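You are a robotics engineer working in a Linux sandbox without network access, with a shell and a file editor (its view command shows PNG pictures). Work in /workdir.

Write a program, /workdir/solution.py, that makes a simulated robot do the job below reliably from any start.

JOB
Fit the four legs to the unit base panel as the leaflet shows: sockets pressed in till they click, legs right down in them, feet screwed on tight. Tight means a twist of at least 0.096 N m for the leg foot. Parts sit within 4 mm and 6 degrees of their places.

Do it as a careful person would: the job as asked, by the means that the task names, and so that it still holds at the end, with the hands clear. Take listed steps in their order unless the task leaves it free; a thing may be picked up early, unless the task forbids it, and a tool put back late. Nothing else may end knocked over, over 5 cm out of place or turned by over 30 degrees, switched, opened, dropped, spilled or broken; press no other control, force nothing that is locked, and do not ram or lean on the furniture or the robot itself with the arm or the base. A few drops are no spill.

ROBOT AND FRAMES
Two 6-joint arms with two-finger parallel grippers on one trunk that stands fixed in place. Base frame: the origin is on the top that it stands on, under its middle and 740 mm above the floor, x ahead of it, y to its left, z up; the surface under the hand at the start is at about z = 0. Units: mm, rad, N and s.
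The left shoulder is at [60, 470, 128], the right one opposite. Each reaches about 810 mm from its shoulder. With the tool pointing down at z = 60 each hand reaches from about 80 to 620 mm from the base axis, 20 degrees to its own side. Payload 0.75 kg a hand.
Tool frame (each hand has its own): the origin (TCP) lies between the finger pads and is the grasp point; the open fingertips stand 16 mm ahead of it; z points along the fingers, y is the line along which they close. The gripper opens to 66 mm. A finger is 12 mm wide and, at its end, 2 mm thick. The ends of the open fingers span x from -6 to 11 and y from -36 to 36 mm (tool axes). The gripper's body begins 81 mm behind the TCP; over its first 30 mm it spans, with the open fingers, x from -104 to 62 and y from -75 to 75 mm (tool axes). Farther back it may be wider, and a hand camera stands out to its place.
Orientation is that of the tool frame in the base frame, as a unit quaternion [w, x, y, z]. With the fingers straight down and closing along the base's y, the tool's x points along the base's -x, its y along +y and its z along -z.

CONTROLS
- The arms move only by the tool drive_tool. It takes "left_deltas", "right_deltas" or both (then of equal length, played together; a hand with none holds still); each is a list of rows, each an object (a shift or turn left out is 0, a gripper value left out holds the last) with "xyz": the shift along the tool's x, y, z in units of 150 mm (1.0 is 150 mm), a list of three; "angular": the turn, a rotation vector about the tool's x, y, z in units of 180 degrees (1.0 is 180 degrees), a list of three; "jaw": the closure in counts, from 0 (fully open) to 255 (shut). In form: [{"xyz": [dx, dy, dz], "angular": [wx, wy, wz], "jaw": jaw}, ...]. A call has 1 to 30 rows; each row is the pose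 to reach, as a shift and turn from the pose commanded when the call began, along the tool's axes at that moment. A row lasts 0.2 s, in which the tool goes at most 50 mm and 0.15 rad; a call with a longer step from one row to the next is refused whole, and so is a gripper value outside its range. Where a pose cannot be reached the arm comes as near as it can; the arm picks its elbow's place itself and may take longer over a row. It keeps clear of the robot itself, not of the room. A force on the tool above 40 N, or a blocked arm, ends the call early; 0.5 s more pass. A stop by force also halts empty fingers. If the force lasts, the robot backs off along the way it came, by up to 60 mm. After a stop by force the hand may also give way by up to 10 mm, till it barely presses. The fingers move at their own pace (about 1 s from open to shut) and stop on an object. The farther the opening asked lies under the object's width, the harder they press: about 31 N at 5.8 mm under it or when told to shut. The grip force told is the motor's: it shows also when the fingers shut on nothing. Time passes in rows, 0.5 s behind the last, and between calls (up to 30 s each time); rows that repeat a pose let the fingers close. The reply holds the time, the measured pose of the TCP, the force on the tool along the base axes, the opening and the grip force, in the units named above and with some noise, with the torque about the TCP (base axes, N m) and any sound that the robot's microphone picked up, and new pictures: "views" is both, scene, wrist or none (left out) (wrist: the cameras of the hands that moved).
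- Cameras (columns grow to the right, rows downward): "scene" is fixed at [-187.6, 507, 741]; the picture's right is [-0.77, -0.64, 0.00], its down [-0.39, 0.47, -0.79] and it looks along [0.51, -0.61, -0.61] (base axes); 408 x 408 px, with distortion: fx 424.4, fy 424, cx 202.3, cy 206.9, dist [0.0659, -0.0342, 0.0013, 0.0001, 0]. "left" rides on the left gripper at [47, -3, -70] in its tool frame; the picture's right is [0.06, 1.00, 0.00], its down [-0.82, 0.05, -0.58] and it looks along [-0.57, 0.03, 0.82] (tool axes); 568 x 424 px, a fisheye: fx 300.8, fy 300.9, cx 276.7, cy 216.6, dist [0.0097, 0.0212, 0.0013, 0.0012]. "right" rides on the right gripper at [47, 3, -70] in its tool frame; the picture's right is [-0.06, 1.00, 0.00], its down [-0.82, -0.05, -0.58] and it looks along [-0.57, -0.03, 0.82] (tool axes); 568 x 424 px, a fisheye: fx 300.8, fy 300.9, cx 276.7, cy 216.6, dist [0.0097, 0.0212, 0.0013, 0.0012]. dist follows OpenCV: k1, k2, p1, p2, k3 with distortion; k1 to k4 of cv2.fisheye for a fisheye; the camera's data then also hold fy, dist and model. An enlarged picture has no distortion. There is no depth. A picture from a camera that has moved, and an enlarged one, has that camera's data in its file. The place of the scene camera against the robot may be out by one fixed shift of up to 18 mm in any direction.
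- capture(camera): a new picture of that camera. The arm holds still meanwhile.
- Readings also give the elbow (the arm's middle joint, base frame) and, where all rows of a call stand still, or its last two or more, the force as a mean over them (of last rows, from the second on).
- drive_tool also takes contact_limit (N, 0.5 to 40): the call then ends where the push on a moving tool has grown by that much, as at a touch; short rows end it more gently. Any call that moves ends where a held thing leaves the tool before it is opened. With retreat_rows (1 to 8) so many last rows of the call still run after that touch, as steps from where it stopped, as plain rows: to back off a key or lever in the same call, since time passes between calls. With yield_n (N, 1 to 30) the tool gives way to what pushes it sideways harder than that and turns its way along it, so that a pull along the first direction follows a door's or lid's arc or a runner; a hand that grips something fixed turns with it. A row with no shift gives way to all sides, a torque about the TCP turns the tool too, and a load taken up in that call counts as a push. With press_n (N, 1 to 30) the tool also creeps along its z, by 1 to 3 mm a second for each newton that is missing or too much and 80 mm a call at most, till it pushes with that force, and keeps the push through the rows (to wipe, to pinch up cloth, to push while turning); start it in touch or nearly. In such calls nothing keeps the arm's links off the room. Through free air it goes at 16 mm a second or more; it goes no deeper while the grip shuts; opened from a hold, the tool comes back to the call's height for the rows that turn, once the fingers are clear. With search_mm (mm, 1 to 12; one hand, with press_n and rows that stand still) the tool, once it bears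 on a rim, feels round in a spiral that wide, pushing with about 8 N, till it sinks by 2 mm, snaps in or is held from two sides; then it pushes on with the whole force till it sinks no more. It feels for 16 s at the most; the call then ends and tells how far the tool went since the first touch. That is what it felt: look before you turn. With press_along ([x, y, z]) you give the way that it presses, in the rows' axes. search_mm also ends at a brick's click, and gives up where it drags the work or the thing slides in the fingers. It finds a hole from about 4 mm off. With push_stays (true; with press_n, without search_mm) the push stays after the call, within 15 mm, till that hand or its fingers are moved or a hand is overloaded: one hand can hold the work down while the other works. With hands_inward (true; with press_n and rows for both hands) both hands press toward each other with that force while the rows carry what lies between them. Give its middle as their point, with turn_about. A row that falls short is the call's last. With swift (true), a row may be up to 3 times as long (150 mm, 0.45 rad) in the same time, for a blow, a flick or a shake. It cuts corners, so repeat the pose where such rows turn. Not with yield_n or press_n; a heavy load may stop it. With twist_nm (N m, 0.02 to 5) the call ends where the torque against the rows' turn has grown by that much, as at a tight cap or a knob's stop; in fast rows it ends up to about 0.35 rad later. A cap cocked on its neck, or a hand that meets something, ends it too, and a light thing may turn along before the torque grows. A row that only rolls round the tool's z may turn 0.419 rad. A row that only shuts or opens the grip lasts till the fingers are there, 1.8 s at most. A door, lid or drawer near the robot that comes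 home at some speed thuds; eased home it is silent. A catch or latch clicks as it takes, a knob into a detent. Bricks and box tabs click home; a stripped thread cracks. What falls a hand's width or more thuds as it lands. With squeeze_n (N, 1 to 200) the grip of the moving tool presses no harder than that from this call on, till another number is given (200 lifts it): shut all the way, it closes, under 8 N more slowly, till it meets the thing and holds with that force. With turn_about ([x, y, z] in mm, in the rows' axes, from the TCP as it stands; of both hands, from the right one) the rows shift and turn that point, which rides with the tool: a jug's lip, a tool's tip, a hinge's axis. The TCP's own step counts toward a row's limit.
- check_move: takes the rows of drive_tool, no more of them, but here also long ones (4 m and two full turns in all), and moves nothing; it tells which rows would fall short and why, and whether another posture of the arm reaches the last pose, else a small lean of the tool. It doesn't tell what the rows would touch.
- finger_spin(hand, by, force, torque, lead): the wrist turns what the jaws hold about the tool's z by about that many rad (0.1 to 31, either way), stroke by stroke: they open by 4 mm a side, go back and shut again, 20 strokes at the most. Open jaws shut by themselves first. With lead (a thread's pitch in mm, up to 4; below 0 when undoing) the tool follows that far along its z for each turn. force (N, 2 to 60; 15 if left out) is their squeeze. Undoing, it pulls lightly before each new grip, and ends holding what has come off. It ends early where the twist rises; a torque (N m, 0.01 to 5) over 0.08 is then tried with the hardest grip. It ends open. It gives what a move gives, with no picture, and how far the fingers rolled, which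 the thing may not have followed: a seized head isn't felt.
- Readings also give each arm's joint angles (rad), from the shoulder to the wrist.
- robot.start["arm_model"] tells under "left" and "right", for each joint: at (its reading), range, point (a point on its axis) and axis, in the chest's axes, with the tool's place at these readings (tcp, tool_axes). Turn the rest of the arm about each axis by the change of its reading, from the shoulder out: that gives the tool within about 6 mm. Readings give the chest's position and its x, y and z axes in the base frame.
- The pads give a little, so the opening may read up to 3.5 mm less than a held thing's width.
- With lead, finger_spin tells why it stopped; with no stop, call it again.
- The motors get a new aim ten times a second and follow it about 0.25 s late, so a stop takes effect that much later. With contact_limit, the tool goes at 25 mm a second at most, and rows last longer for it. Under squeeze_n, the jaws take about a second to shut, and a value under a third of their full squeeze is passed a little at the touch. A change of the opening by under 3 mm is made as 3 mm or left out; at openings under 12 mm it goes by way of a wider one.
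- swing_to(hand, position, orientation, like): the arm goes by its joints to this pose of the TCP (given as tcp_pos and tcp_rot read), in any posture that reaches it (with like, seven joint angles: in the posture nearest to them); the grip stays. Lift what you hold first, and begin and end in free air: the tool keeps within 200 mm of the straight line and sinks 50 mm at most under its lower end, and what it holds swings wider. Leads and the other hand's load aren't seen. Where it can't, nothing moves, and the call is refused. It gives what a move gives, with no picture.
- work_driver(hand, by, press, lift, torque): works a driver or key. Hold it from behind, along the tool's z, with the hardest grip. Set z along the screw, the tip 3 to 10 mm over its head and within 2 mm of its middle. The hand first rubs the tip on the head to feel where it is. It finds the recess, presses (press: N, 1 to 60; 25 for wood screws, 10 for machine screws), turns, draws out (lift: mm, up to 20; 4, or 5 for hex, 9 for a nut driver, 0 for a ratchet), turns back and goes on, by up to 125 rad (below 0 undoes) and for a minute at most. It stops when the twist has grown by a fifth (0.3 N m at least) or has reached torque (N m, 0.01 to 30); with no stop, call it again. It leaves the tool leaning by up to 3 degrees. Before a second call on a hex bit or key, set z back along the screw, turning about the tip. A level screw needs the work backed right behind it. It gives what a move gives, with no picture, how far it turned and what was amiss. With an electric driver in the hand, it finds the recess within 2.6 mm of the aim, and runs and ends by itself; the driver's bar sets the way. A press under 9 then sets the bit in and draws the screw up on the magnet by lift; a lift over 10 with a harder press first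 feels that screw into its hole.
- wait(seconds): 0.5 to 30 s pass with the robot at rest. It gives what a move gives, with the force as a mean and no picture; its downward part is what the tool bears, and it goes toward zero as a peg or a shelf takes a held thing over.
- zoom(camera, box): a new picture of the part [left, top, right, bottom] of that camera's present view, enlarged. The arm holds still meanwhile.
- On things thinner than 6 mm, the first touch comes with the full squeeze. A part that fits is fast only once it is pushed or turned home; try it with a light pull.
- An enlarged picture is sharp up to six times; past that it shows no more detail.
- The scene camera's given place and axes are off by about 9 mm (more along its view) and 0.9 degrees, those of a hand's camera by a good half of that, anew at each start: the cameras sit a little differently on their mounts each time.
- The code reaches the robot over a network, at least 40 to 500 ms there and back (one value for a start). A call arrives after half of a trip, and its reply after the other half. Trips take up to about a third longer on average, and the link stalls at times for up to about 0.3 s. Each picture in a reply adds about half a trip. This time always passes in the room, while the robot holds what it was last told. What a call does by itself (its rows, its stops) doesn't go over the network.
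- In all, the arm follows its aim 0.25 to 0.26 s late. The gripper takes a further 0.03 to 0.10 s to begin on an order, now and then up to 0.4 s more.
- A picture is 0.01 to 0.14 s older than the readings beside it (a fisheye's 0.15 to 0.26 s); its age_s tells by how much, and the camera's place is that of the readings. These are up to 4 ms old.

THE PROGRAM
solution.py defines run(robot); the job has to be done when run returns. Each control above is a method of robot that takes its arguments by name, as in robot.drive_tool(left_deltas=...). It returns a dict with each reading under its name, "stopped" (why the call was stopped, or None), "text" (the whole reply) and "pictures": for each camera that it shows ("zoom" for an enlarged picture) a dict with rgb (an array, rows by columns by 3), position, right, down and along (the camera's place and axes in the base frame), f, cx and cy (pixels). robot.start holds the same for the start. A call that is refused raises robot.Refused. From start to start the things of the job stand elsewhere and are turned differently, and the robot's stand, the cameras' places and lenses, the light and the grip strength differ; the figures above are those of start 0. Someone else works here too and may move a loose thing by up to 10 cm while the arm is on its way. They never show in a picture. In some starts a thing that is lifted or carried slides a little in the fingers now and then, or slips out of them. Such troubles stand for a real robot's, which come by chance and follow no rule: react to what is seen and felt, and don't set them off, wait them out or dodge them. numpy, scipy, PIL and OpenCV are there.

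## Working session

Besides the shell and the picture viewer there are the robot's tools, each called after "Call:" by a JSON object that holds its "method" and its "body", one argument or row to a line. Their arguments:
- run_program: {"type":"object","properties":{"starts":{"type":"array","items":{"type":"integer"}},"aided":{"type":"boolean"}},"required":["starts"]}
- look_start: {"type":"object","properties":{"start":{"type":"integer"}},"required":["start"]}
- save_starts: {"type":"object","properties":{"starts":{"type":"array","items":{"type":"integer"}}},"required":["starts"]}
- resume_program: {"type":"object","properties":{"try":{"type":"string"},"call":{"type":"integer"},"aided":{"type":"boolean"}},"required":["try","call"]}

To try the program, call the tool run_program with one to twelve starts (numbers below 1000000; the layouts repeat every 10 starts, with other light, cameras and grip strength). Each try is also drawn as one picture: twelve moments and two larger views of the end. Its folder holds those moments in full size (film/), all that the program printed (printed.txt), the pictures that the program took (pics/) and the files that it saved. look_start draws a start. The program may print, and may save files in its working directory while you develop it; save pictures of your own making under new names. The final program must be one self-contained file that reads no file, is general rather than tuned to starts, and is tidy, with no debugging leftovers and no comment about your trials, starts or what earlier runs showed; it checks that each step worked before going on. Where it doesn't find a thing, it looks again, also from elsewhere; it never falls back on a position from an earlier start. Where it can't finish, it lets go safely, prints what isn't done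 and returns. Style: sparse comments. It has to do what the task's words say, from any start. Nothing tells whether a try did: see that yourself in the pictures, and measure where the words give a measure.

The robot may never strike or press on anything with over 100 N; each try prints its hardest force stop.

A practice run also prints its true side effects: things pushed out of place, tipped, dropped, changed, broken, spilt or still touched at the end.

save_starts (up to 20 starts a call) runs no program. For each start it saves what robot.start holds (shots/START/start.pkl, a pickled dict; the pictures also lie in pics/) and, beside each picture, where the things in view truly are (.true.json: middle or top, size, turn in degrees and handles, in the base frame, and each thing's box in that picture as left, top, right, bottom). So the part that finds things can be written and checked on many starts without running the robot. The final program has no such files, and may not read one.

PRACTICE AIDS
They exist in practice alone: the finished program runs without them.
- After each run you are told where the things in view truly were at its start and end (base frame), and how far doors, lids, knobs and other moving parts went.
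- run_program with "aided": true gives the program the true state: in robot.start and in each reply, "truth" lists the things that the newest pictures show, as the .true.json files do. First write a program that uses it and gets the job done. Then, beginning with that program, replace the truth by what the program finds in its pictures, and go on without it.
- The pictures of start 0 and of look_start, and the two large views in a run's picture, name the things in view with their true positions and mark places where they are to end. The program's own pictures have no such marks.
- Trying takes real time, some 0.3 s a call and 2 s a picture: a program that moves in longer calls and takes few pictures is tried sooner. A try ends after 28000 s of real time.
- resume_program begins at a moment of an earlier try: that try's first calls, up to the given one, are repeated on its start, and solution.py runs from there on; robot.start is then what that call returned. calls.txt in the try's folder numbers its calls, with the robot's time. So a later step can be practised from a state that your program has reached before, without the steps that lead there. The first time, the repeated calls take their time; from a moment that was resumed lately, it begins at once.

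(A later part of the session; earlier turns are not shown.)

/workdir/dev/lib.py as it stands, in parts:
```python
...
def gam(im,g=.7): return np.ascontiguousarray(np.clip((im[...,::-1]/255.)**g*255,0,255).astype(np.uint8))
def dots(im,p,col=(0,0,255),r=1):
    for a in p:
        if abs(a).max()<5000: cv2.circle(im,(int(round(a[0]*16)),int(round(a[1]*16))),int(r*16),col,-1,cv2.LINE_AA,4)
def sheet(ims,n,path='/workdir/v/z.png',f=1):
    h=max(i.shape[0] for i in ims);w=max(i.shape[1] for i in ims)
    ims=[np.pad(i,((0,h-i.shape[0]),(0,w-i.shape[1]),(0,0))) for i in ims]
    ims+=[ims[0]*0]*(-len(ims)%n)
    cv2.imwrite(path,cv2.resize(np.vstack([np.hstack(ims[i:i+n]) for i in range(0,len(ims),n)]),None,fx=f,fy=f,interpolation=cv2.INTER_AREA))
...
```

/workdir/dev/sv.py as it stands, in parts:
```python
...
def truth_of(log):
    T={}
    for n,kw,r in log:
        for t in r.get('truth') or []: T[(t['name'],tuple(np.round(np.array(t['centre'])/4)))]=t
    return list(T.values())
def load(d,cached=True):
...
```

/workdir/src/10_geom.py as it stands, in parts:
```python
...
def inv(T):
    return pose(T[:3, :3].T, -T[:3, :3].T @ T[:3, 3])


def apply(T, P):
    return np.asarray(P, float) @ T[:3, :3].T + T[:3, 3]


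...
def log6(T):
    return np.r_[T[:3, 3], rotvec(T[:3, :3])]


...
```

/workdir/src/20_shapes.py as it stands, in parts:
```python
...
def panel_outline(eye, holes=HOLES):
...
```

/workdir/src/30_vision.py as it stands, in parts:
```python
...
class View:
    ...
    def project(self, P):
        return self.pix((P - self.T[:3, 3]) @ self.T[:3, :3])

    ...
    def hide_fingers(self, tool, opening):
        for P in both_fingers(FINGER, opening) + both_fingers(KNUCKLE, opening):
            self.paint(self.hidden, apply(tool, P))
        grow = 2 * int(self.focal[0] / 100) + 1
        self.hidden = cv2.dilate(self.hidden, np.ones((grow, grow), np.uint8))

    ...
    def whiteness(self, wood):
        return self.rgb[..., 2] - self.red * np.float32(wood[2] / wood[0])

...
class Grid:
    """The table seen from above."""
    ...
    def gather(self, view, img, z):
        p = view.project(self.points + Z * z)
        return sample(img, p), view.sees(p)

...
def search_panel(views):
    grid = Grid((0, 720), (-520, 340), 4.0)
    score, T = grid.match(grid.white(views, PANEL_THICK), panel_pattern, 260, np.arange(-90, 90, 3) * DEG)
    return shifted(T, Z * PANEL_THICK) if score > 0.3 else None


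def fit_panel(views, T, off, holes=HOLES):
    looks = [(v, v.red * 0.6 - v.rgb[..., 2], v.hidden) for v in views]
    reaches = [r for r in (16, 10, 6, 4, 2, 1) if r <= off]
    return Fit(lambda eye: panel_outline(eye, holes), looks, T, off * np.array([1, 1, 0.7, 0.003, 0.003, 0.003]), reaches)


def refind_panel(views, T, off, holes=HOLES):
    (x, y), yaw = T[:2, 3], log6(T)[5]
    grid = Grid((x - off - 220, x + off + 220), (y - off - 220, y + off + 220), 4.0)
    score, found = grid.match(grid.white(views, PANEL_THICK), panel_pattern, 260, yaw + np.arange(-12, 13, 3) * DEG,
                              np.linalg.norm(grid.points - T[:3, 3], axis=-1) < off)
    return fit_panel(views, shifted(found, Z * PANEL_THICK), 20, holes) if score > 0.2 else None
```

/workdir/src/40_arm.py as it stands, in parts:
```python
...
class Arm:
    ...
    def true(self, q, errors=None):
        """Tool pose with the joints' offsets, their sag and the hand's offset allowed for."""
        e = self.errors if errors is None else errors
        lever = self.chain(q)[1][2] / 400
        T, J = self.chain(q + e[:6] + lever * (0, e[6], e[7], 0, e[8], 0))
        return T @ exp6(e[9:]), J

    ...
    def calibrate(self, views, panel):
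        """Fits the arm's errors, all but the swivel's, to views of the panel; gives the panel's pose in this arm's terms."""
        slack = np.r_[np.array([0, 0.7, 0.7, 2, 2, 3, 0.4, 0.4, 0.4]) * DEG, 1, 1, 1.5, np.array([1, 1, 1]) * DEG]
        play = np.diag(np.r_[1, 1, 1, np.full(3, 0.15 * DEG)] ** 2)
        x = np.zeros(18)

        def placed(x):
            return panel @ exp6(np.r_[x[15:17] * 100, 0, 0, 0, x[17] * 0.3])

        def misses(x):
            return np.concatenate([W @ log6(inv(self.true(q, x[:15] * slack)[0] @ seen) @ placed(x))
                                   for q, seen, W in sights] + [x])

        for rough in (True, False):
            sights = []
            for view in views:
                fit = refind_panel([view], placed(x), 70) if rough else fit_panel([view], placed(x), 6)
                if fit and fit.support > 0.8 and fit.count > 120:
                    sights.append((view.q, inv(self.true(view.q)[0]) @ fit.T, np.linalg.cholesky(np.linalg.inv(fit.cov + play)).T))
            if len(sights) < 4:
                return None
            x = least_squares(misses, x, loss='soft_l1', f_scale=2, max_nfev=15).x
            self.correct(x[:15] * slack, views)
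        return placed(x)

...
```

```bash
cd /workdir; cat dev/rec.py dev/cal.py dev/exp6.py dev/exp7.py dev/lib.py dev/pics.py dev/sv.py
```

```text
import pickle, time
np.set_printoptions(suppress=True, linewidth=220, precision=2)
class Rec:
    def __init__(self, robot):
        self._r = robot; self.start = robot.start; self.Refused = robot.Refused; self.log = []; self.truth = robot.start.get('truth')
    def __getattr__(self, name):
        def call(**kw):
            r = getattr(self._r, name)(**kw)
            self.log.append((name, kw, r))
            if r.get('truth'): self.truth = r['truth']
            return r
        return call
    def save(self, extra=None):
        pickle.dump((self.start, self.log, extra), open('log.pkl', 'wb'))
def notes(r):
    keep=[l for l in r['text'].split('\n') if not l.startswith(('t:','left_','right_','chest','left joints','right joints','stops so far'))]
    return ' | '.join(keep)

def park(a):
    a.move(a.arc(a.T,a.aim(a.shoulder*[1,1,0]+[300,0,260])))
def setup(robot):
    arms=[Arm(robot,s) for s in ('right','left')]
    pic=robot.start['pictures']['scene']
    panel,score=search_panel([View(pic,picture_pose(pic))])
    for a in arms: a.anchor(); park(a)
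    rng=np.random.default_rng(1)
    for a in arms:
        c=panel[:3,3]; u=unit((c-a.shoulder)*[1,1,0]); d=norm((c-a.shoulder)[:2]); S=a.shoulder*[1,1,0]
        sights=[]
        for k in range(7):
            if k==0: T=a.aim(S+u*min(d,470)+Z*210,.1)
            else:
                while True:
                    p=np.array([rng.uniform(150,560),rng.uniform(-450,50) if a.side=='right' else rng.uniform(-100,350),rng.uniform(150,260)])
                    T=a.aim(p,rng.uniform(-.3,.6),rng.uniform(-1.3,1.3))
                    cam=T@a.mount
                    if p[0]<panel[0,3]+110 and angle(c-cam[:3,3],cam[:3,2]-.35*cam[:3,1])<.4 and a.trace(a.arc(a.T,T)): break
            a.move(a.arc(a.T,T)); a.send([a.sent])
            if k==0: print('fingers',a.find_fingers())
            v=a.look()
            P=panel
            if k<3:
                P,score=search_panel([v])
                if P is None: print('no panel',score); P=panel
            F=fit_panel([v],P,[30,30,15,.06,.06,.06],(25,15,8,4,2,1) if k<3 else (12,8,4,2,1))
            if k>4: print(a.side,k,F.count,'%.2f'%F.support,gap6(F.T,panel)*[1,1,1,57.3,57.3,57.3])
            if F.support>.5 and F.count>80:
                sights.append((a.q,inv(a.T)@F.T,F.cov)); panel=a.calibrate(sights,panel,50 if a.side=='right' else 10)
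        a.panel=panel; print(log6(panel),(a.lag*1e3).round().ravel())
        park(a)
    return arms
def d6(x): return x*[1,1,1,57.3,57.3,57.3]
def show(a,tag):
    r=a.reply; s=a.side
    print('%-9s'%tag,r['t'],'tcp',a.T[:3,3].round(1),'cmd-',(a.chain(a.sent)[0]-a.read)[:3,3].round(1),'F',r[s+'_wrist_force'],'M',r[s+'_moment'],'w',r[s+'_width'],r[s+'_finger_force'],r['stopped'] or '',notes(r))
def grasp(a,S,Tp,tilt,roll):
    p=apply(Tp,Z*S.grip_z)
    T=a.aim(p,tilt,0)
    return turned(turned(T,Z*roll,p),swing(Z,Tp[:3,2]),p)
def fit_part(a,S,Tp,slack=(8,8,5,.1,.1,.01),reach=(8,5,3,1.5,.8),hide=None):
    v=a.look(apply(Tp,S.rims.reshape(-1,3)*[1.3,1.3,1]))
    F=Fit(S.outline,[(v,v.red,v.hidden)],Tp,slack,reach)
    return F
def pick(a,S,Tp,tilt,roll,**kw):
    G=grasp(a,S,Tp,tilt,roll)
    up=S.high-S.grip_z+45
    a.move(a.arc(a.T,shifted(G,Z*(up+80)))+[shifted(G,Z*(up+40)),shifted(G,Z*up)],jaw=OPEN); a.send([a.sent])
    F=fit_part(a,S,Tp,(8,8,3,.01,.01,.01)); print('seen',S.name,F.count,'%.2f'%F.support,d6(gap6(F.T,Tp)))
    Tp=pose(Tp[:3,:3],F.T[:3,3]); G=grasp(a,S,Tp,tilt,roll)
    print("ease",a.ease(G,np.zeros(3)),d6(gap6(G,a.T))[3:]); show(a,'at')
    a.grip(0,**kw); show(a,'shut')
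    hold=inv(a.T)@Tp
    a.move([shifted(a.T,Z*h) for h in (3,8,15,30,60,90,120)]); show(a,'lifted')
    F=fit_part(a,S,a.T@hold,(3,3,3,.1,.1,.01),(4,2,1.2,.8)); print('held',F.count,'%.2f'%F.support,d6(log6(inv(a.T@hold)@F.T)),d6(np.sqrt(np.diag(F.cov))))
    return inv(a.T)@F.T
def over(a,hold,p,roll):
    T=inv(hold); y=T[:3,1]
    return pose(rot(Z*(a.heading(p)+roll+math.pi/2-math.atan2(y[1],y[0]))),p)@T
def mask(v,S,Tp):
    for r in S.rims: v.paint(v.hidden,apply(Tp,r*[1.05,1.05,1]))
def things(robot,name):
    r=robot.capture(camera='scene')
    for t in r['truth']:
        if name in t['name']: print('   truth',t['name'],t['centre'],t['yaw'],t['tilt'])
def see_panel(a,S,hold):
    v=a.look(); mask(v,S,a.T@hold)
    F=fit_panel([v],a.panel,[6,6,3,.02,.02,.02],(6,4,2,1)); print('panel',F.count,'%.2f'%F.support,d6(gap6(F.T,a.panel)))
    return F.T
def lift(a,hs=(3,8,15,30,60)):
    return a.move([shifted(a.T,Z*h) for h in hs])
def hole_look(a,S,hold,k,z):
    h=apply(a.panel,HOLES[k]); T=over(a,hold,h+Z*z,0)
    a.move(a.arc(a.T,shifted(T,Z*55+T[:3,0]*[-30,-30,0]*(S is SOCKET)))); a.send([a.sent])
    a.panel=see_panel(a,S,hold)
    return apply(a.panel,HOLES[k])
def press(a,n,rows=10,**kw):
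    a.send([a.sent]*rows,press_n=n,press_along=(-a.T[2,:3]).tolist(),**kw)
def near(robot,a):
    r=robot.capture(camera='right')
    return [(t['name'][-4:],t['centre'],t['yaw'],t['tilt']) for t in r['truth'] if abs(t['centre'][0]-320)+abs(t['centre'][1]+10)<30 or 'panel' in t['name']]
def run(robot):
    st=pickle.load(open('/workdir/shots/0/start.pkl','rb'))
    now=robot.start
    robot=Rec(robot); robot.start=st
    a=Arm(robot,'right'); a.take(now); a.sent=a.q.copy()
    try:
        a.grip(OPEN); a.anchor(); show(a,'open')
        q0=a.q.copy(); J=a.true(q0)[1]; band=np.array([0,12,5,0,0,0])*1e-3
        e6=np.eye(6)[5]
        def roll(to,**kw):
            n=int(abs(to-a.sent[5])/.13)+1
            aims=list(line(a.sent,a.sent+e6*(to-a.sent[5]),n+1)[1:])
            for i in range(0,n,28):
                if not a.send(aims[i:i+28],**kw): return False
            return True
        a.send([q0-band])
        for k,f in enumerate((6,10,14,14,14,18,18)):
            roll(-1.8); a.grip(0); show(a,'shut')
            base=a.sent.copy(); q=a.q.copy(); q[5]=base[5]
            a.send([q-np.array([0,3,-3,0,3,0])*1e-3+J[:3].T@(-Z*f)/STIFFNESS]); show(a,'load')
            for to in (-.6,.6,1.8):
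                ok=roll(to,twist_nm=.2); show(a,'turn'); 
                if not ok: break
            q=a.q.copy(); a.send([q-band]); a.grip(OPEN); print(f,'q6',a.q[5],near(robot,a))
            if not a.anchored: a.anchor(); a.send([a.sent-band])
    finally:
        robot.save()
def travel(a,room,q):
    a.anchor()
    balls=hand_balls(a.width); best=None
    for up in (0,.1,.2,.35,.5):
        u=np.array([0,-up,0,0,0,0]); path=a.between([a.q,a.q+u,q+u,q] if up else [a.q,q])
        c=room.clearance([a.true(x)[0] for x in [a.q]+path],balls)
        if c.min()>=min(30,c[0],c[-1])-3: break
    if not a.follow(path): print('stopped',notes(a.reply))
def run(robot):
    robot=Rec(robot); room=Room(); out={}
    try:
        arms=[Arm(robot,s) for s in ('right','left')]
        def home(a): travel(a,room,a.joints(a.aim(a.shoulder*[1,1,0]+[260,0,270])))
        for a in arms: home(a)
        for a in arms:
            S=a.shoulder*[1,1,0]; sg=-np.sign(S[1]); shots=[]
            print(a.side,a.rough(a.T)-a.q,a.crook,a.signs)
            def shoot():
                a.send([a.sent]); v=a.look(); shots.append((a.q,v)); return v
            for k,(h,r,z,tilt,roll) in enumerate([(-22,240,280,-.38,0),(-25,440,225,-.2,0),(0,440,225,-.2,.5),(22,240,280,-.38,0),(25,440,225,-.2,-.6),(62,440,225,-.2,0),(68,240,280,-.38,0)]):
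                T=a.aim(S+level(sg*h*DEG)*r+Z*z,tilt,roll*sg); q=a.joints(T)
                if q is None: print('no reach',k); continue
                travel(a,room,q)
                if k==0:
                    a.send([a.sent]); print('fingers',a.find_fingers())
                shoot()
            if room.panel is None:
                room.panel,score=search_panel([v for q,v in shots]); print('panel',score,log6(room.panel))
            rng=np.random.default_rng(1); c=room.panel[:3,3]; n=0
            while n<5:
                p=c*[1,1,0]+[rng.uniform(-220,110),-sg*rng.uniform(-80,330),rng.uniform(190,260)]
                T=a.aim(p,rng.uniform(-.35,.6),(-1.2,-.6,0,.6,1.2)[n]); cam=T@a.mount
                q=a.joints(T)
                if q is not None and angle(c-cam[:3,3],cam[:3,2]-.2*cam[:3,1])<.45:
                    travel(a,room,q); shoot(); n+=1
            out[a.side]=(a.mount,[q for q,v in shots])
            home(a)
    finally:
        robot.save(out)
import glob,pickle,json,sys,time
for _f in sorted(glob.glob('/workdir/src/[0-8]*.py')): exec(compile(open(_f).read(),_f,'exec'))
np.set_printoptions(suppress=True,linewidth=220,precision=2)
def rp(r,h):
    w,x,y,z=r[h+'_tcp_rot']; return pose(Rotation.from_quat([x,y,z,w]).as_matrix(),r[h+'_tcp_pos'])
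def gam(im,g=.7): return np.ascontiguousarray(np.clip((im[...,::-1]/255.)**g*255,0,255).astype(np.uint8))
def dots(im,p,col=(0,0,255),r=1):
    for a in p:
        if abs(a).max()<5000: cv2.circle(im,(int(round(a[0]*16)),int(round(a[1]*16))),int(r*16),col,-1,cv2.LINE_AA,4)
def sheet(ims,n,path='/workdir/v/z.png',f=1):
    h=max(i.shape[0] for i in ims);w=max(i.shape[1] for i in ims)
    ims=[np.pad(i,((0,h-i.shape[0]),(0,w-i.shape[1]),(0,0))) for i in ims]
    ims+=[ims[0]*0]*(-len(ims)%n)
    cv2.imwrite(path,cv2.resize(np.vstack([np.hstack(ims[i:i+n]) for i in range(0,len(ims),n)]),None,fx=f,fy=f,interpolation=cv2.INTER_AREA))
def plot(x,y,c=None,title='',w=260,h=220):
    im=np.full((h,w,3),255,np.uint8); x=np.asarray(x,float); y=np.asarray(y,float)
    x0,x1,y0,y1=x.min(),x.max()+1e-9,y.min(),y.max()+1e-9
    f=lambda a,b:(int(10+(a-x0)/(x1-x0)*(w-20)),int(h-10-(b-y0)/(y1-y0)*(h-40)))
    cv2.line(im,f(x0,0),f(x1,0),(200,200,200)); cv2.line(im,f(0,y0),f(0,y1),(200,200,200))
    for i in range(len(x)):
        k=0 if c is None else float(np.clip(c[i],-1,1)); cv2.circle(im,f(x[i],y[i]),2,(int(max(-k,0)*255),int((1-abs(k))*170),int(max(k,0)*255)),-1)
    cv2.putText(im,'%s x %.3g..%.3g y %.3g..%.3g'%(title,x0,x1,y0,y1),(2,14),0,.38,(0,0,0),1); cv2.rectangle(im,(0,0),(w-1,h-1),(0,0,0))
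    return im
import sys
exec(open('/workdir/dev/lib.py').read())
d=sys.argv[1]; fs=sorted(glob.glob(f'/workdir/runs/{d}*/pics/*.png'))
sel=sys.argv[2]; n=int(sys.argv[3]) if len(sys.argv)>3 else 4; f=float(sys.argv[4]) if len(sys.argv)>4 else .6
import os
if ':' in sel: fs=eval('fs[%s]'%sel)
else: fs=[x for x in fs if int(os.path.basename(x).split('_')[0]) in eval(sel+',')]
ims=[]
for x in fs:
    im=gam(cv2.imread(x)[...,::-1],.6); cv2.putText(im,os.path.basename(x)[:-4],(5,25),0,.9,(0,0,255),2); ims.append(im)
sheet(ims,n,f=f)
exec(open('/workdir/dev/lib.py').read())
import os
def truth_of(log):
    T={}
    for n,kw,r in log:
        for t in r.get('truth') or []: T[(t['name'],tuple(np.round(np.array(t['centre'])/4)))]=t
    return list(T.values())
def load(d,cached=True):
    start,log,out=pickle.load(open(d+'/log.pkl','rb'))
    class Rb: pass
    rb=Rb(); rb.start=start; panel=None; arms=[];views=[];panels=[]
    for side in ('right','left'):
        a=Arm(rb,side); a.mount,qs=out[side]
        pics=[r['pictures'][side] for n,kw,r in log if n=='capture' and kw['camera']==side]
        vs=[]
        for q,p in zip(qs,pics):
            T=a.true(q)[0]; v=View(p,T@a.mount,q); v.hide_fingers(T,66); vs.append(v)
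        if not cached:
            if panel is None: panel=search_panel(vs[:7])
            panels.append(a.calibrate(vs,panel))
        arms.append(a); views.append(vs)
    if cached:
        errs,panel=pickle.load(open(d+'/cal.pkl','rb'))
        for a,e,vs in zip(arms,errs,views): a.correct(e,vs)
    else:
        panel=align(arms,panels,views); pickle.dump(([a.errors for a in arms],panel),open(d+'/cal.pkl','wb'))
    return arms,views[0]+views[1],panel,truth_of(log)
if __name__=='__main__':
    for d in sorted(glob.glob('/workdir/runs/01[12]_*')):
        arms,vs,panel,tr=load(d,False)
        print(d[-7:],(log6(panel)*[1,1,1,57,57,57])[[0,1,5]],[(np.degrees(a.errors[:6]).round(1).tolist()) for a in arms])
```

View /workdir/start0/pics/000_scene.png

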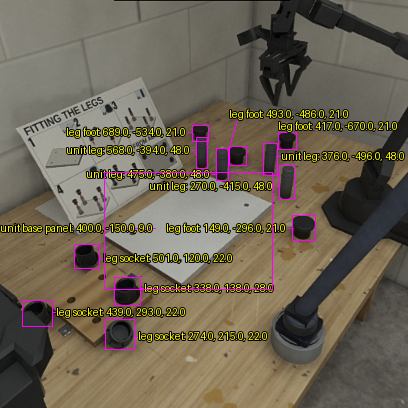

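```bash
cd /workdir; cat > dev/c1.py <<'E'
exec(open('/workdir/dev/sv.py').read().split("if __name__")[0])
for d in sorted(glob.glob('/workdir/runs/01[12]_*'),key=lambda s:int(s.split('start')[1])%10):
    start,log,out=pickle.load(open(d+'/log.pkl','rb'))
    tr=truth_of(log)
    print(d[-7:])
    for nm in ('socket','unit leg','foot','panel','leaflet'):
        print('  ',nm,[(tuple(int(round(x)) for x in t['centre']),t.get('tilt'),t.get('yaw')) if nm in('socket','panel','leaflet') else tuple(int(round(x)) for x in t['centre'][:2]) for t in tr if nm in t['name']])
E
python3 dev/c1.py; python3 dev/pics.py 012_start19 : 7 .36; ls runs/012_start19/pics | head -40 | tr '\n' ' '
```

```text
start10
   socket [((439, 293, 22), 0, 123.0), ((501, 120, 22), 0, 113.0), ((274, 215, 22), 29, -89.0), ((338, 138, 28), 0, -90.0)]
   unit leg [(376, -496), (270, -415), (475, -380), (568, -394)]
   foot [(417, -670), (149, -296), (493, -486), (689, -534)]
   panel [((400, -150, 9), 0, -90.0)]
   leaflet [((698, -135, 133), 0, -89.0)]
start11
   socket [((483, 222, 22), 29, -99.0), ((483, 141, 22), 29, 5.0), ((275, 213, 22), 29, -97.0), ((338, 138, 28), 0, -90.0)]
   unit leg [(252, -438), (337, -387), (412, -398), (453, -471)]
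   foot [(135, -345), (218, -217), (551, -507), (338, -520)]
   panel [((400, -150, 9), 0, -90.0)]
   leaflet [((670, -97, 133), 0, -84.0)]
_start2
   socket [((422, 222, 28), 0, -90.0), ((422, 138, 28), 0, -90.0), ((192, 240, 22), 0, -131.0), ((338, 138, 28), 0, -90.0)]
   unit leg [(227, -432), (355, -399), (426, -377), (604, -337)]
   foot [(202, -580), (139, -276), (459, -481), (434, -619)]
   panel [((400, -150, 9), 0, -90.0)]
   leaflet [((698, -58, 133), 0, -97.0)]
_start3
   socket [((528, 110, 22), 0, 168.0), ((422, 138, 28), 0, -90.0), ((338, 222, 28), 0, -90.0), ((338, 138, 28), 0, -90.0)]
   unit leg [(165, -298), (380, -447), (415, -386), (490, -405)]
   foot [(198, -459), (705, -360), (401, -577), (670, -554)]
   panel [((400, -150, 9), 0, -90.0)]
   leaflet [((689, -71, 133), 0, -93.0)]
start14
   socket [((476, 278, 22), 29, 62.0), ((422, 138, 28), 0, -90.0), ((338, 222, 28), 0, -90.0), ((316, 73, 22), 29, 0.0)]
   unit leg [(196, -270), (323, -399), (392, -393), (436, -444)]
   foot [(215, -477), (435, -640), (400, -537), (519, -511)]
   panel [((400, -150, 9), 0, -90.0)]
   leaflet [((649, -212, 133), 0, -90.0)]
start15
   socket [((580, 241, 22), 0, -153.0), ((490, 144, 22), 29, 72.0), ((458, 333, 22), 0, -174.0), ((338, 138, 28), 0, -90.0)]
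   unit leg [(125, -312), (292, -416), (436, -423), (668, -377)]
   foot [(238, -519), (379, -631), (515, -536), (750, -400)]
   panel [((400, -150, 9), 0, -90.0)]
   leaflet [((704, -60, 133), 0, -94.0)]
_start6
   socket [((445, 339, 22), 0, -98.0), ((461, 130, 22), 29, 169.0), ((153, 149, 22), 0, -20.0), ((266, 180, 22), 29, 128.0)]
   unit leg [(134, -322), (351, -395), (505, -333), (572, -308)]
   foot [(493, -436), (217, -371), (297, -518), (494, -559)]
   panel [((400, -100, 9), 0, -90.0)]
   leaflet [((669, 7, 133), 0, -85.0)]
_start7
   socket [((372, 222, 28), 0, -90.0), ((372, 138, 28), 0, -90.0), ((164, 198, 22), 0, 167.0), ((288, 138, 28), 0, -90.0)]
   unit leg [(61, -328), (269, -408), (384, -418), (439, -407)]
   foot [(241, -530), (152, -230), (487, -497), (350, -642)]
   panel [((350, -150, 9), 0, -90.0)]
   leaflet [((634, -107, 133), 0, -95.0)]
start18
   socket [((425, 283, 23), 14, 25.0), ((486, 182, 22), 29, -68.0), ((271, 225, 22), 0, -172.0), ((338, 138, 28), 0, -90.0)]
   unit leg [(215, -415), (367, -423), (435, -379), (520, -400)]
   foot [(233, -506), (576, -613), (480, -520), (221, -599)]
   panel [((400, -150, 9), 0, -90.0)]
   leaflet [((701, -175, 133), 0, -96.0)]
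start19
   socket [((424, 291, 22), 29, -125.0), ((491, 138, 22), 29, -7.0), ((227, 113, 22), 0, 84.0), ((338, 138, 28), 0, -90.0)]
   unit leg [(285, -426), (350, -430), (433, -450), (420, -389)]
   foot [(211, -461), (156, -269), (531, -490), (705, -453)]
   panel [((400, -150, 9), 0, -90.0)]
   leaflet [((661, -162, 133), 0, -92.0)]
000_left.json 000_left.png 000_right.json 000_right.png 000_scene.json 000_scene.png 008_zoom.json 008_zoom.png 010_right.json 010_right.png 013_right.json 013_right.png 017_right.json 017_right.png 020_right.json 020_right.png 024_right.json 024_right.png 027_right.json 027_right.png 031_right.json 031_right.png 034_right.json 034_right.png 038_right.json 038_right.png 041_right.json 041_right.png 045_right.json 045_right.png 048_right.json 048_right.png 053_zoom.json 053_zoom.png 055_left.json 055_left.png 059_left.json 059_left.png 062_left.json 062_left.png 
```

View /workdir/v/z.png

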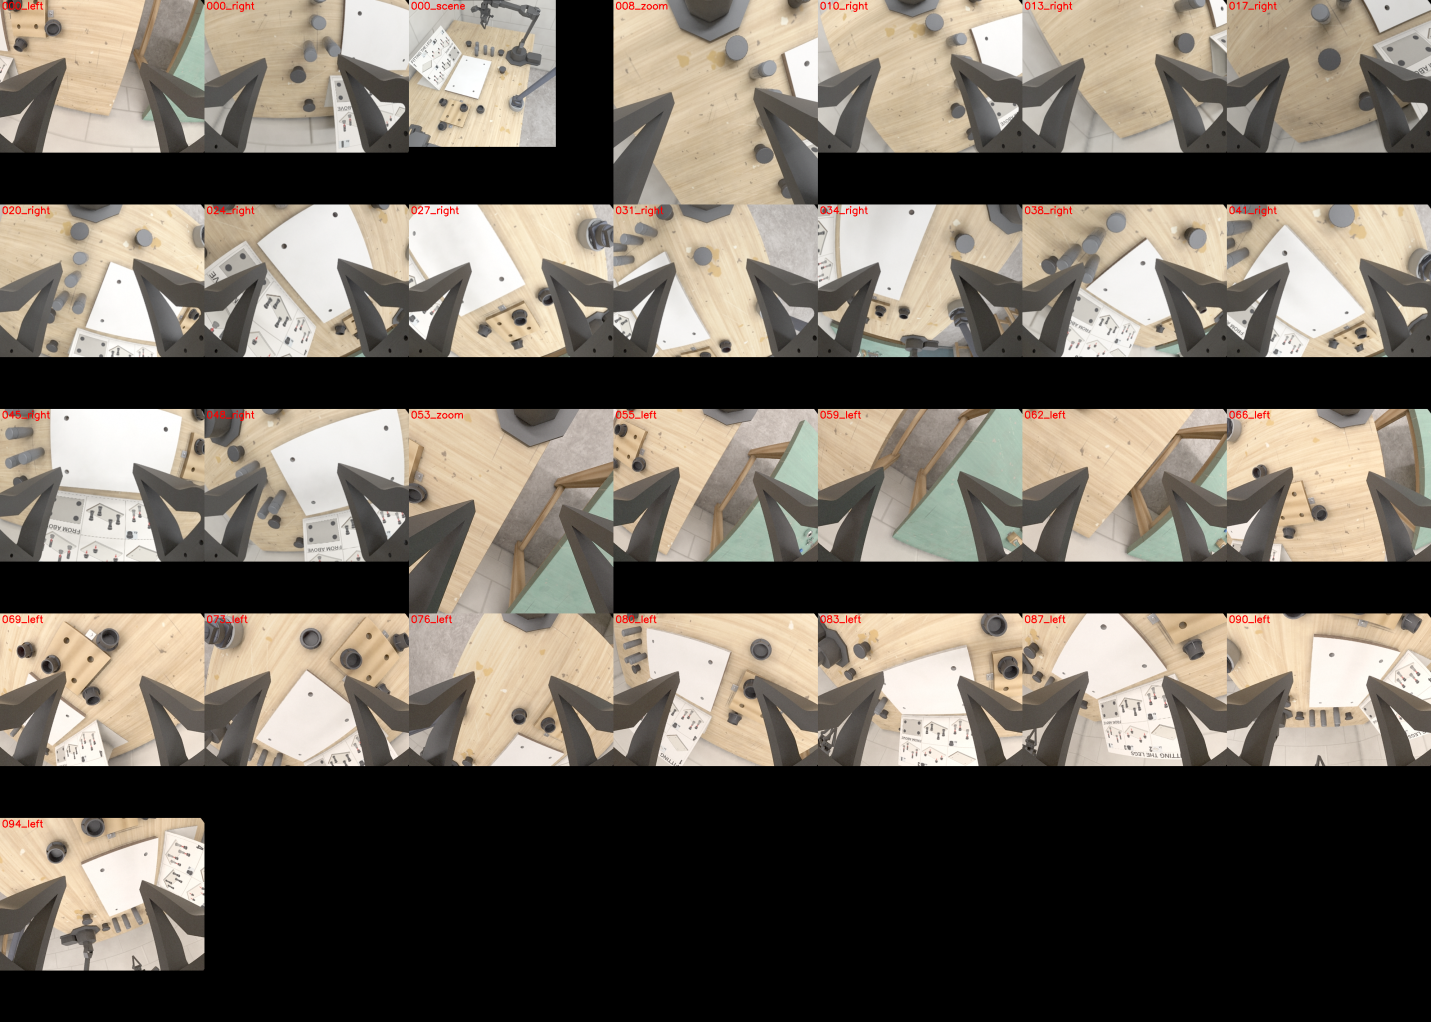

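```bash
cd /workdir; cat > dev/c2.py <<'E'
exec(open('/workdir/dev/sv.py').read().split("if __name__")[0])
d='/workdir/runs/012_start19'
start,log,out=pickle.load(open(d+'/log.pkl','rb'))
class Rb: pass
rb=Rb(); rb.start=start; panel=None; ims=[]
for side in ('right','left'):
    a=Arm(rb,side); a.mount,qs=out[side]
    pics=[r['pictures'][side] for n,kw,r in log if n=='capture' and kw['camera']==side]
    vs=[]
    for q,p in zip(qs,pics):
        T=a.true(q)[0]; v=View(p,T@a.mount,q); v.hide_fingers(T,66); vs.append(v)
    if panel is None: panel=search_panel(vs[:7]); print(log6(panel))
    for v in vs:
        f=refind_panel([v],panel,70)
        wood=v.wood()
        print(side,wood,v.rgb.reshape(-1,3).max(0),f and (f.count,round(f.support,2),log6(f.T)*[1,1,1,57,57,57]))
        im=gam(v.rgb,1); w=np.clip((v.whiteness(wood) / wood[0] - 0.13) / 0.06, -1, 1) * (v.red > 0.4 * wood[0])
        im[...,1]=np.where(w>0,255,im[...,1]*.5)
        if f: dots(im,v.project(apply(f.T,panel_outline(apply(inv(f.T),v.T[:3,3]))[0])))
        ims.append(im)
sheet(ims[4:12]+ims[16:],4,f=.55)
E
python3 dev/c2.py
```

```text
[ 404. -164.   18.    0.    0.    0.]
right [192.32 164.66 125.17] [255.   254.99 254.25] (128, np.float64(1.0), array([ 397.34, -161.73,    4.69,   -0.32,    1.78,   -1.08]))
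right [181.77 155.34 116.4 ] [251.07 248.99 245.19] None
right [134.15 112.3   83.23] [199.38 198.47 194.22] None
right [204.92 175.58 135.11] [255.   255.   254.67] (215, np.float64(1.0), array([ 405.46, -168.22,    7.67,   -2.85,   -0.01,   -1.06]))
right [176.94 151.52 114.84] [245.16 243.23 239.77] (288, np.float64(1.0), array([ 404.62, -159.83,   11.84,   -2.66,   -0.13,   -1.27]))
right [229.04 198.87 155.41] [255.   255.   254.99] (223, np.float64(1.0), array([ 407.02, -162.1 ,   23.43,   -1.95,   -1.43,   -1.25]))
right [209.31 181.14 141.48] [246.45 243.62 241.1 ] (258, np.float64(0.99), array([ 415.82, -165.52,   24.37,   -1.85,   -2.  ,   -1.03]))
right [192.36 166.25 130.68] [232.45 231.48 228.37] (230, np.float64(1.0), array([ 408.75, -163.43,   15.1 ,   -2.09,   -0.97,   -1.15]))
right [194.23 167.17 129.82] [247.76 244.81 241.23] (282, np.float64(0.99), array([ 403.67, -162.95,    7.56,   -2.11,    0.55,   -0.83]))
right [212.69 183.72 143.26] [252.22 248.86 246.06] (322, np.float64(0.97), array([ 408.8 , -162.28,   17.67,   -2.25,   -1.17,   -0.8 ]))
right [178.81 153.07 114.56] [255. 255. 255.] (241, np.float64(1.0), array([ 403.76, -160.19,   16.44,   -2.18,   -0.55,   -1.45]))
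right [174.47 149.98 114.1 ] [245.64 243.94 240.7 ] (304, np.float64(1.0), array([ 406.54, -162.21,   17.21,   -2.08,   -0.9 ,   -1.12]))
left [212.58 174.35 130.05] [248.79 244.72 234.03] None
left [189.93 154.8  114.94] [232.62 219.41 206.71] None
left [213.49 174.25 129.97] [251.73 230.25 204.06] None
left [235.08 194.36 145.79] [255.   241.71 228.8 ] None
left [227.82 185.26 137.04] [255.   254.59 243.12] None
left [210.57 171.03 127.63] [254.99 241.11 228.38] (362, np.float64(0.97), array([ 403.52, -140.87,    5.42,    4.49,   -3.46,   -5.19]))
left [211.78 175.25 131.13] [238.46 223.75 213.87] (202, np.float64(1.0), array([ 394.97, -147.73,    8.31,    3.43,   -3.24,   -5.28]))
left [214.04 174.67 129.88] [254.79 238.74 221.61] (159, np.float64(0.48), array([ 402.44, -142.75,   14.02,    2.33,   -0.01,   -6.89]))
left [222.56 181.61 134.56] [255.   255.   245.04] (272, np.float64(0.99), array([ 413.2 , -149.14,   18.3 ,    5.02,   -5.93,   -5.95]))
left [202.98 163.85 120.49] [255.   250.07 236.96] (163, np.float64(0.55), array([ 398.78, -131.57,    3.94,   -0.04,   -6.06,   -5.65]))
left [224.63 184.07 138.09] [255.   255.   248.63] (187, np.float64(0.53), array([ 394.66, -141.19,    8.57,    0.52,   -3.95,   -7.09]))
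left [220.58 180.35 135.56] [255.   253.34 240.07] (216, np.float64(0.68), array([ 395.43, -127.78,  -10.57,    3.87,   -4.79,   -5.63]))
```

View /workdir/v/z.png

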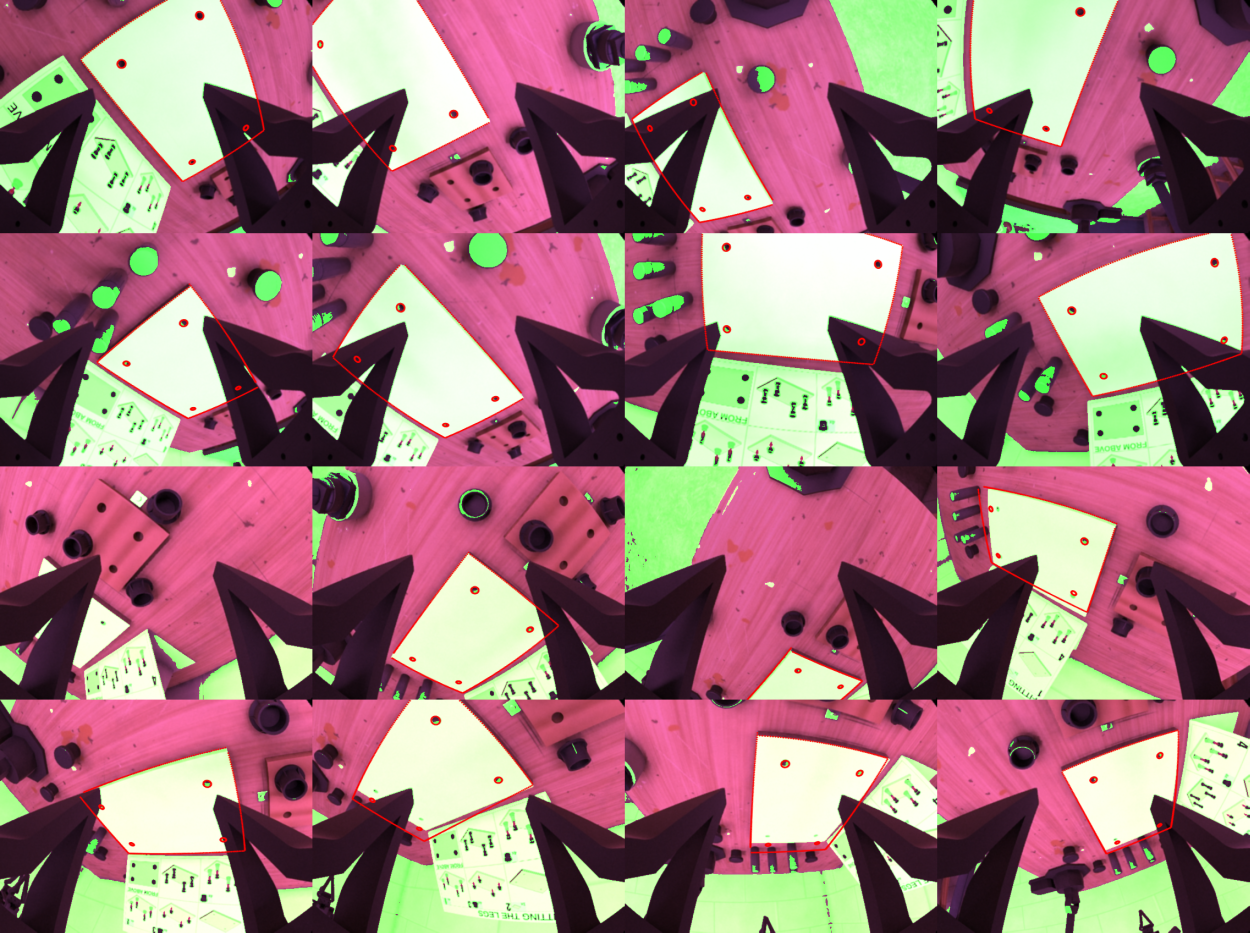

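```bash
cd /workdir; python3 - <<'E'
s=open('src/40_arm.py').read()
s=s.replace('''        for rough in (True, False):
            sights = []
            for view in views:
                fit = refind_panel([view], placed(x), 70) if rough else fit_panel([view], placed(x), 6)
                if fit and fit.support > 0.8 and fit.count > 120:
                    sights.append((view.q, inv(self.true(view.q)[0]) @ fit.T, np.linalg.cholesky(np.linalg.inv(fit.cov + play)).T))
            if len(sights) < 4:
                return None
''','''        for off, support, least in ((90, 0.5, 2), (30, 0.7, 3), (10, 0.8, 3), (6, 0.8, 5)):
            sights = []
            for view in views:
                fit = refind_panel([view], placed(x), off) if off > 10 else fit_panel([view], placed(x), off)
                if fit and fit.support > support and fit.count > 120:
                    sights.append((view.q, inv(self.true(view.q)[0]) @ fit.T, np.linalg.cholesky(np.linalg.inv(fit.cov + play)).T))
            if len(sights) < least:
                return None
''').replace("            x = least_squares(misses, x, loss='soft_l1', f_scale=2, max_nfev=15).x\n","            x = least_squares(misses, x, loss='soft_l1', f_scale=2, max_nfev=10).x\n            if DEBUG: print(self.side, off, len(sights), np.sqrt(np.mean(misses(x) ** 2)).round(2))\n")
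open('src/40_arm.py','w').write(s)
E
sed -i 's/^np.set_printoptions/DEBUG=False\nnp.set_printoptions/' dev/lib.py
sed -i "s/^if __name__=='__main__':/if __name__=='__main__':\n    DEBUG=len(sys.argv)>1/" dev/sv.py
time python3 dev/sv.py 1 | awk '/^(right|left)/{printf "%s ", $3"/"$4; next}{print ""; print}'
```

```text
10/3.69 10/0.53 10/0.53 10/0.51 8/1.06 8/0.58 8/0.57 8/0.56 
_start2 [ 405.52 -145.82    0.71] [[1.5, 0.4, -0.4, -1.7, -1.9, 1.3], [0.4, 0.3, 0.1, -2.4, -0.7, -0.9]]
10/0.43 10/0.35 10/0.34 10/0.34 8/0.34 8/0.34 8/0.33 8/0.32 
_start3 [ 399.49 -147.93    0.27] [[-0.1, -0.2, 0.2, 1.2, -0.6, -0.1], [-0.4, 0.1, 0.3, 0.4, 0.5, -0.4]]
10/0.49 10/0.5 10/0.49 10/0.48 8/4.82 8/0.54 8/0.53 8/0.53 
_start6 [ 407.74 -104.32   -0.45] [[-0.1, -0.0, 0.3, -1.2, -1.7, -0.5], [-0.5, -0.0, 0.0, 3.1, -3.2, 1.0]]
10/2.59 10/0.98 10/0.65 9/0.43 4/1.09 8/0.79 8/0.78 8/0.76 
_start7 [ 341.91 -150.63   -0.13] [[-0.2, -0.1, 0.2, 0.6, 2.2, 0.9], [3.3, 0.3, 0.0, -8.0, -0.3, 0.4]]
10/0.78 10/0.76 10/0.47 10/0.47 8/1.45 8/0.4 8/0.41 8/0.4 
start10 [ 398.07 -151.6    -0.33] [[-0.5, -0.1, 0.3, 0.7, 0.6, -2.8], [0.0, 0.2, 0.1, 0.9, -0.5, 4.4]]
9/1.47 9/0.34 9/0.35 9/0.34 8/0.47 8/0.45 8/0.43 8/0.43 
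start11 [ 399.23 -152.43   -0.29] [[0.1, 0.0, 0.1, -1.1, 0.7, 1.0], [0.4, 0.1, -0.0, 0.1, -0.8, -0.2]]
9/1.11 9/0.86 9/0.41 9/0.41 8/1.32 8/1.04 8/0.41 8/0.39 
start14 [ 396.86 -154.03   -0.34] [[0.2, 0.1, 0.2, -1.9, 1.2, -1.5], [1.5, 0.2, 0.2, -2.4, -1.7, -0.2]]
9/1.61 9/0.38 9/0.38 9/0.38 8/2.85 8/0.57 8/0.57 8/0.57 
start15 [ 405.38 -149.11    0.27] [[1.0, 0.1, -0.0, -2.0, -1.8, -0.7], [1.5, 0.3, 0.1, -4.2, -2.3, 1.0]]
9/1.17 9/1.14 10/0.58 10/0.55 8/0.57 8/0.55 8/0.54 8/0.54 
start18 [ 410.09 -143.87    0.71] [[1.2, 0.3, -0.3, -0.7, -3.3, -0.6], [-1.7, -0.0, -0.1, 2.2, 0.7, 1.5]]
10/0.37 10/0.31 10/0.31 10/0.3 7/7.3 8/0.61 8/0.6 8/0.6 
start19 [ 406.53 -153.36   -0.8 ] [[-1.4, -0.1, 0.0, 2.0, -0.7, -1.5], [-1.6, 0.1, -0.2, 6.1, -2.0, 3.8]]
real	0m49.547s
user	0m49.513s
sys	0m0.142s
```

```bash
cd /workdir; sed -i '/if DEBUG: print(self.side, off/d' src/40_arm.py; cat > dev/c3.py <<'E'
exec(open('/workdir/dev/sv.py').read().split("if __name__")[0])
ims=[]
def darkness(v):
    wood=v.wood(); r=v.red/wood[0]; w=v.whiteness(wood)/wood[0]
    return np.float32(np.clip((0.52+1.0*np.clip(w,0,.22)-r)/0.16+.5,0,1))
for d in sorted(glob.glob('/workdir/runs/01[12]_*')):
    arms,vs,panel,tr=load(d)
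    g=Grid((-60,900),(-800,560),4.0)
    occ=0
    for v in vs: v.dark=darkness(v)
    out=[]
    for z in (22,36):
        tot=cnt=0
        for v in vs:
            val,seen=g.gather(v,v.dark,z); tot=tot+val*seen; cnt=cnt+seen
        out.append(tot/np.maximum(cnt,1))
    im=np.uint8(np.dstack([out[0],out[1],np.clip(cnt/10,0,1)*.4])*255)[::-1,::-1]
    im=np.ascontiguousarray(im); cv2.putText(im,d[-7:],(5,15),0,.5,(255,255,255)); ims.append(im)
    if d.endswith(('19','start2')): 
        for k in (7,9,17): ims.append(cv2.resize(np.uint8(np.dstack([vs[k].dark*255,vs[k].rgb[...,1],vs[k].rgb[...,0]])),(340,240)))
sheet(ims,4)
E
python3 dev/c3.py
```

```text
(no output)
```

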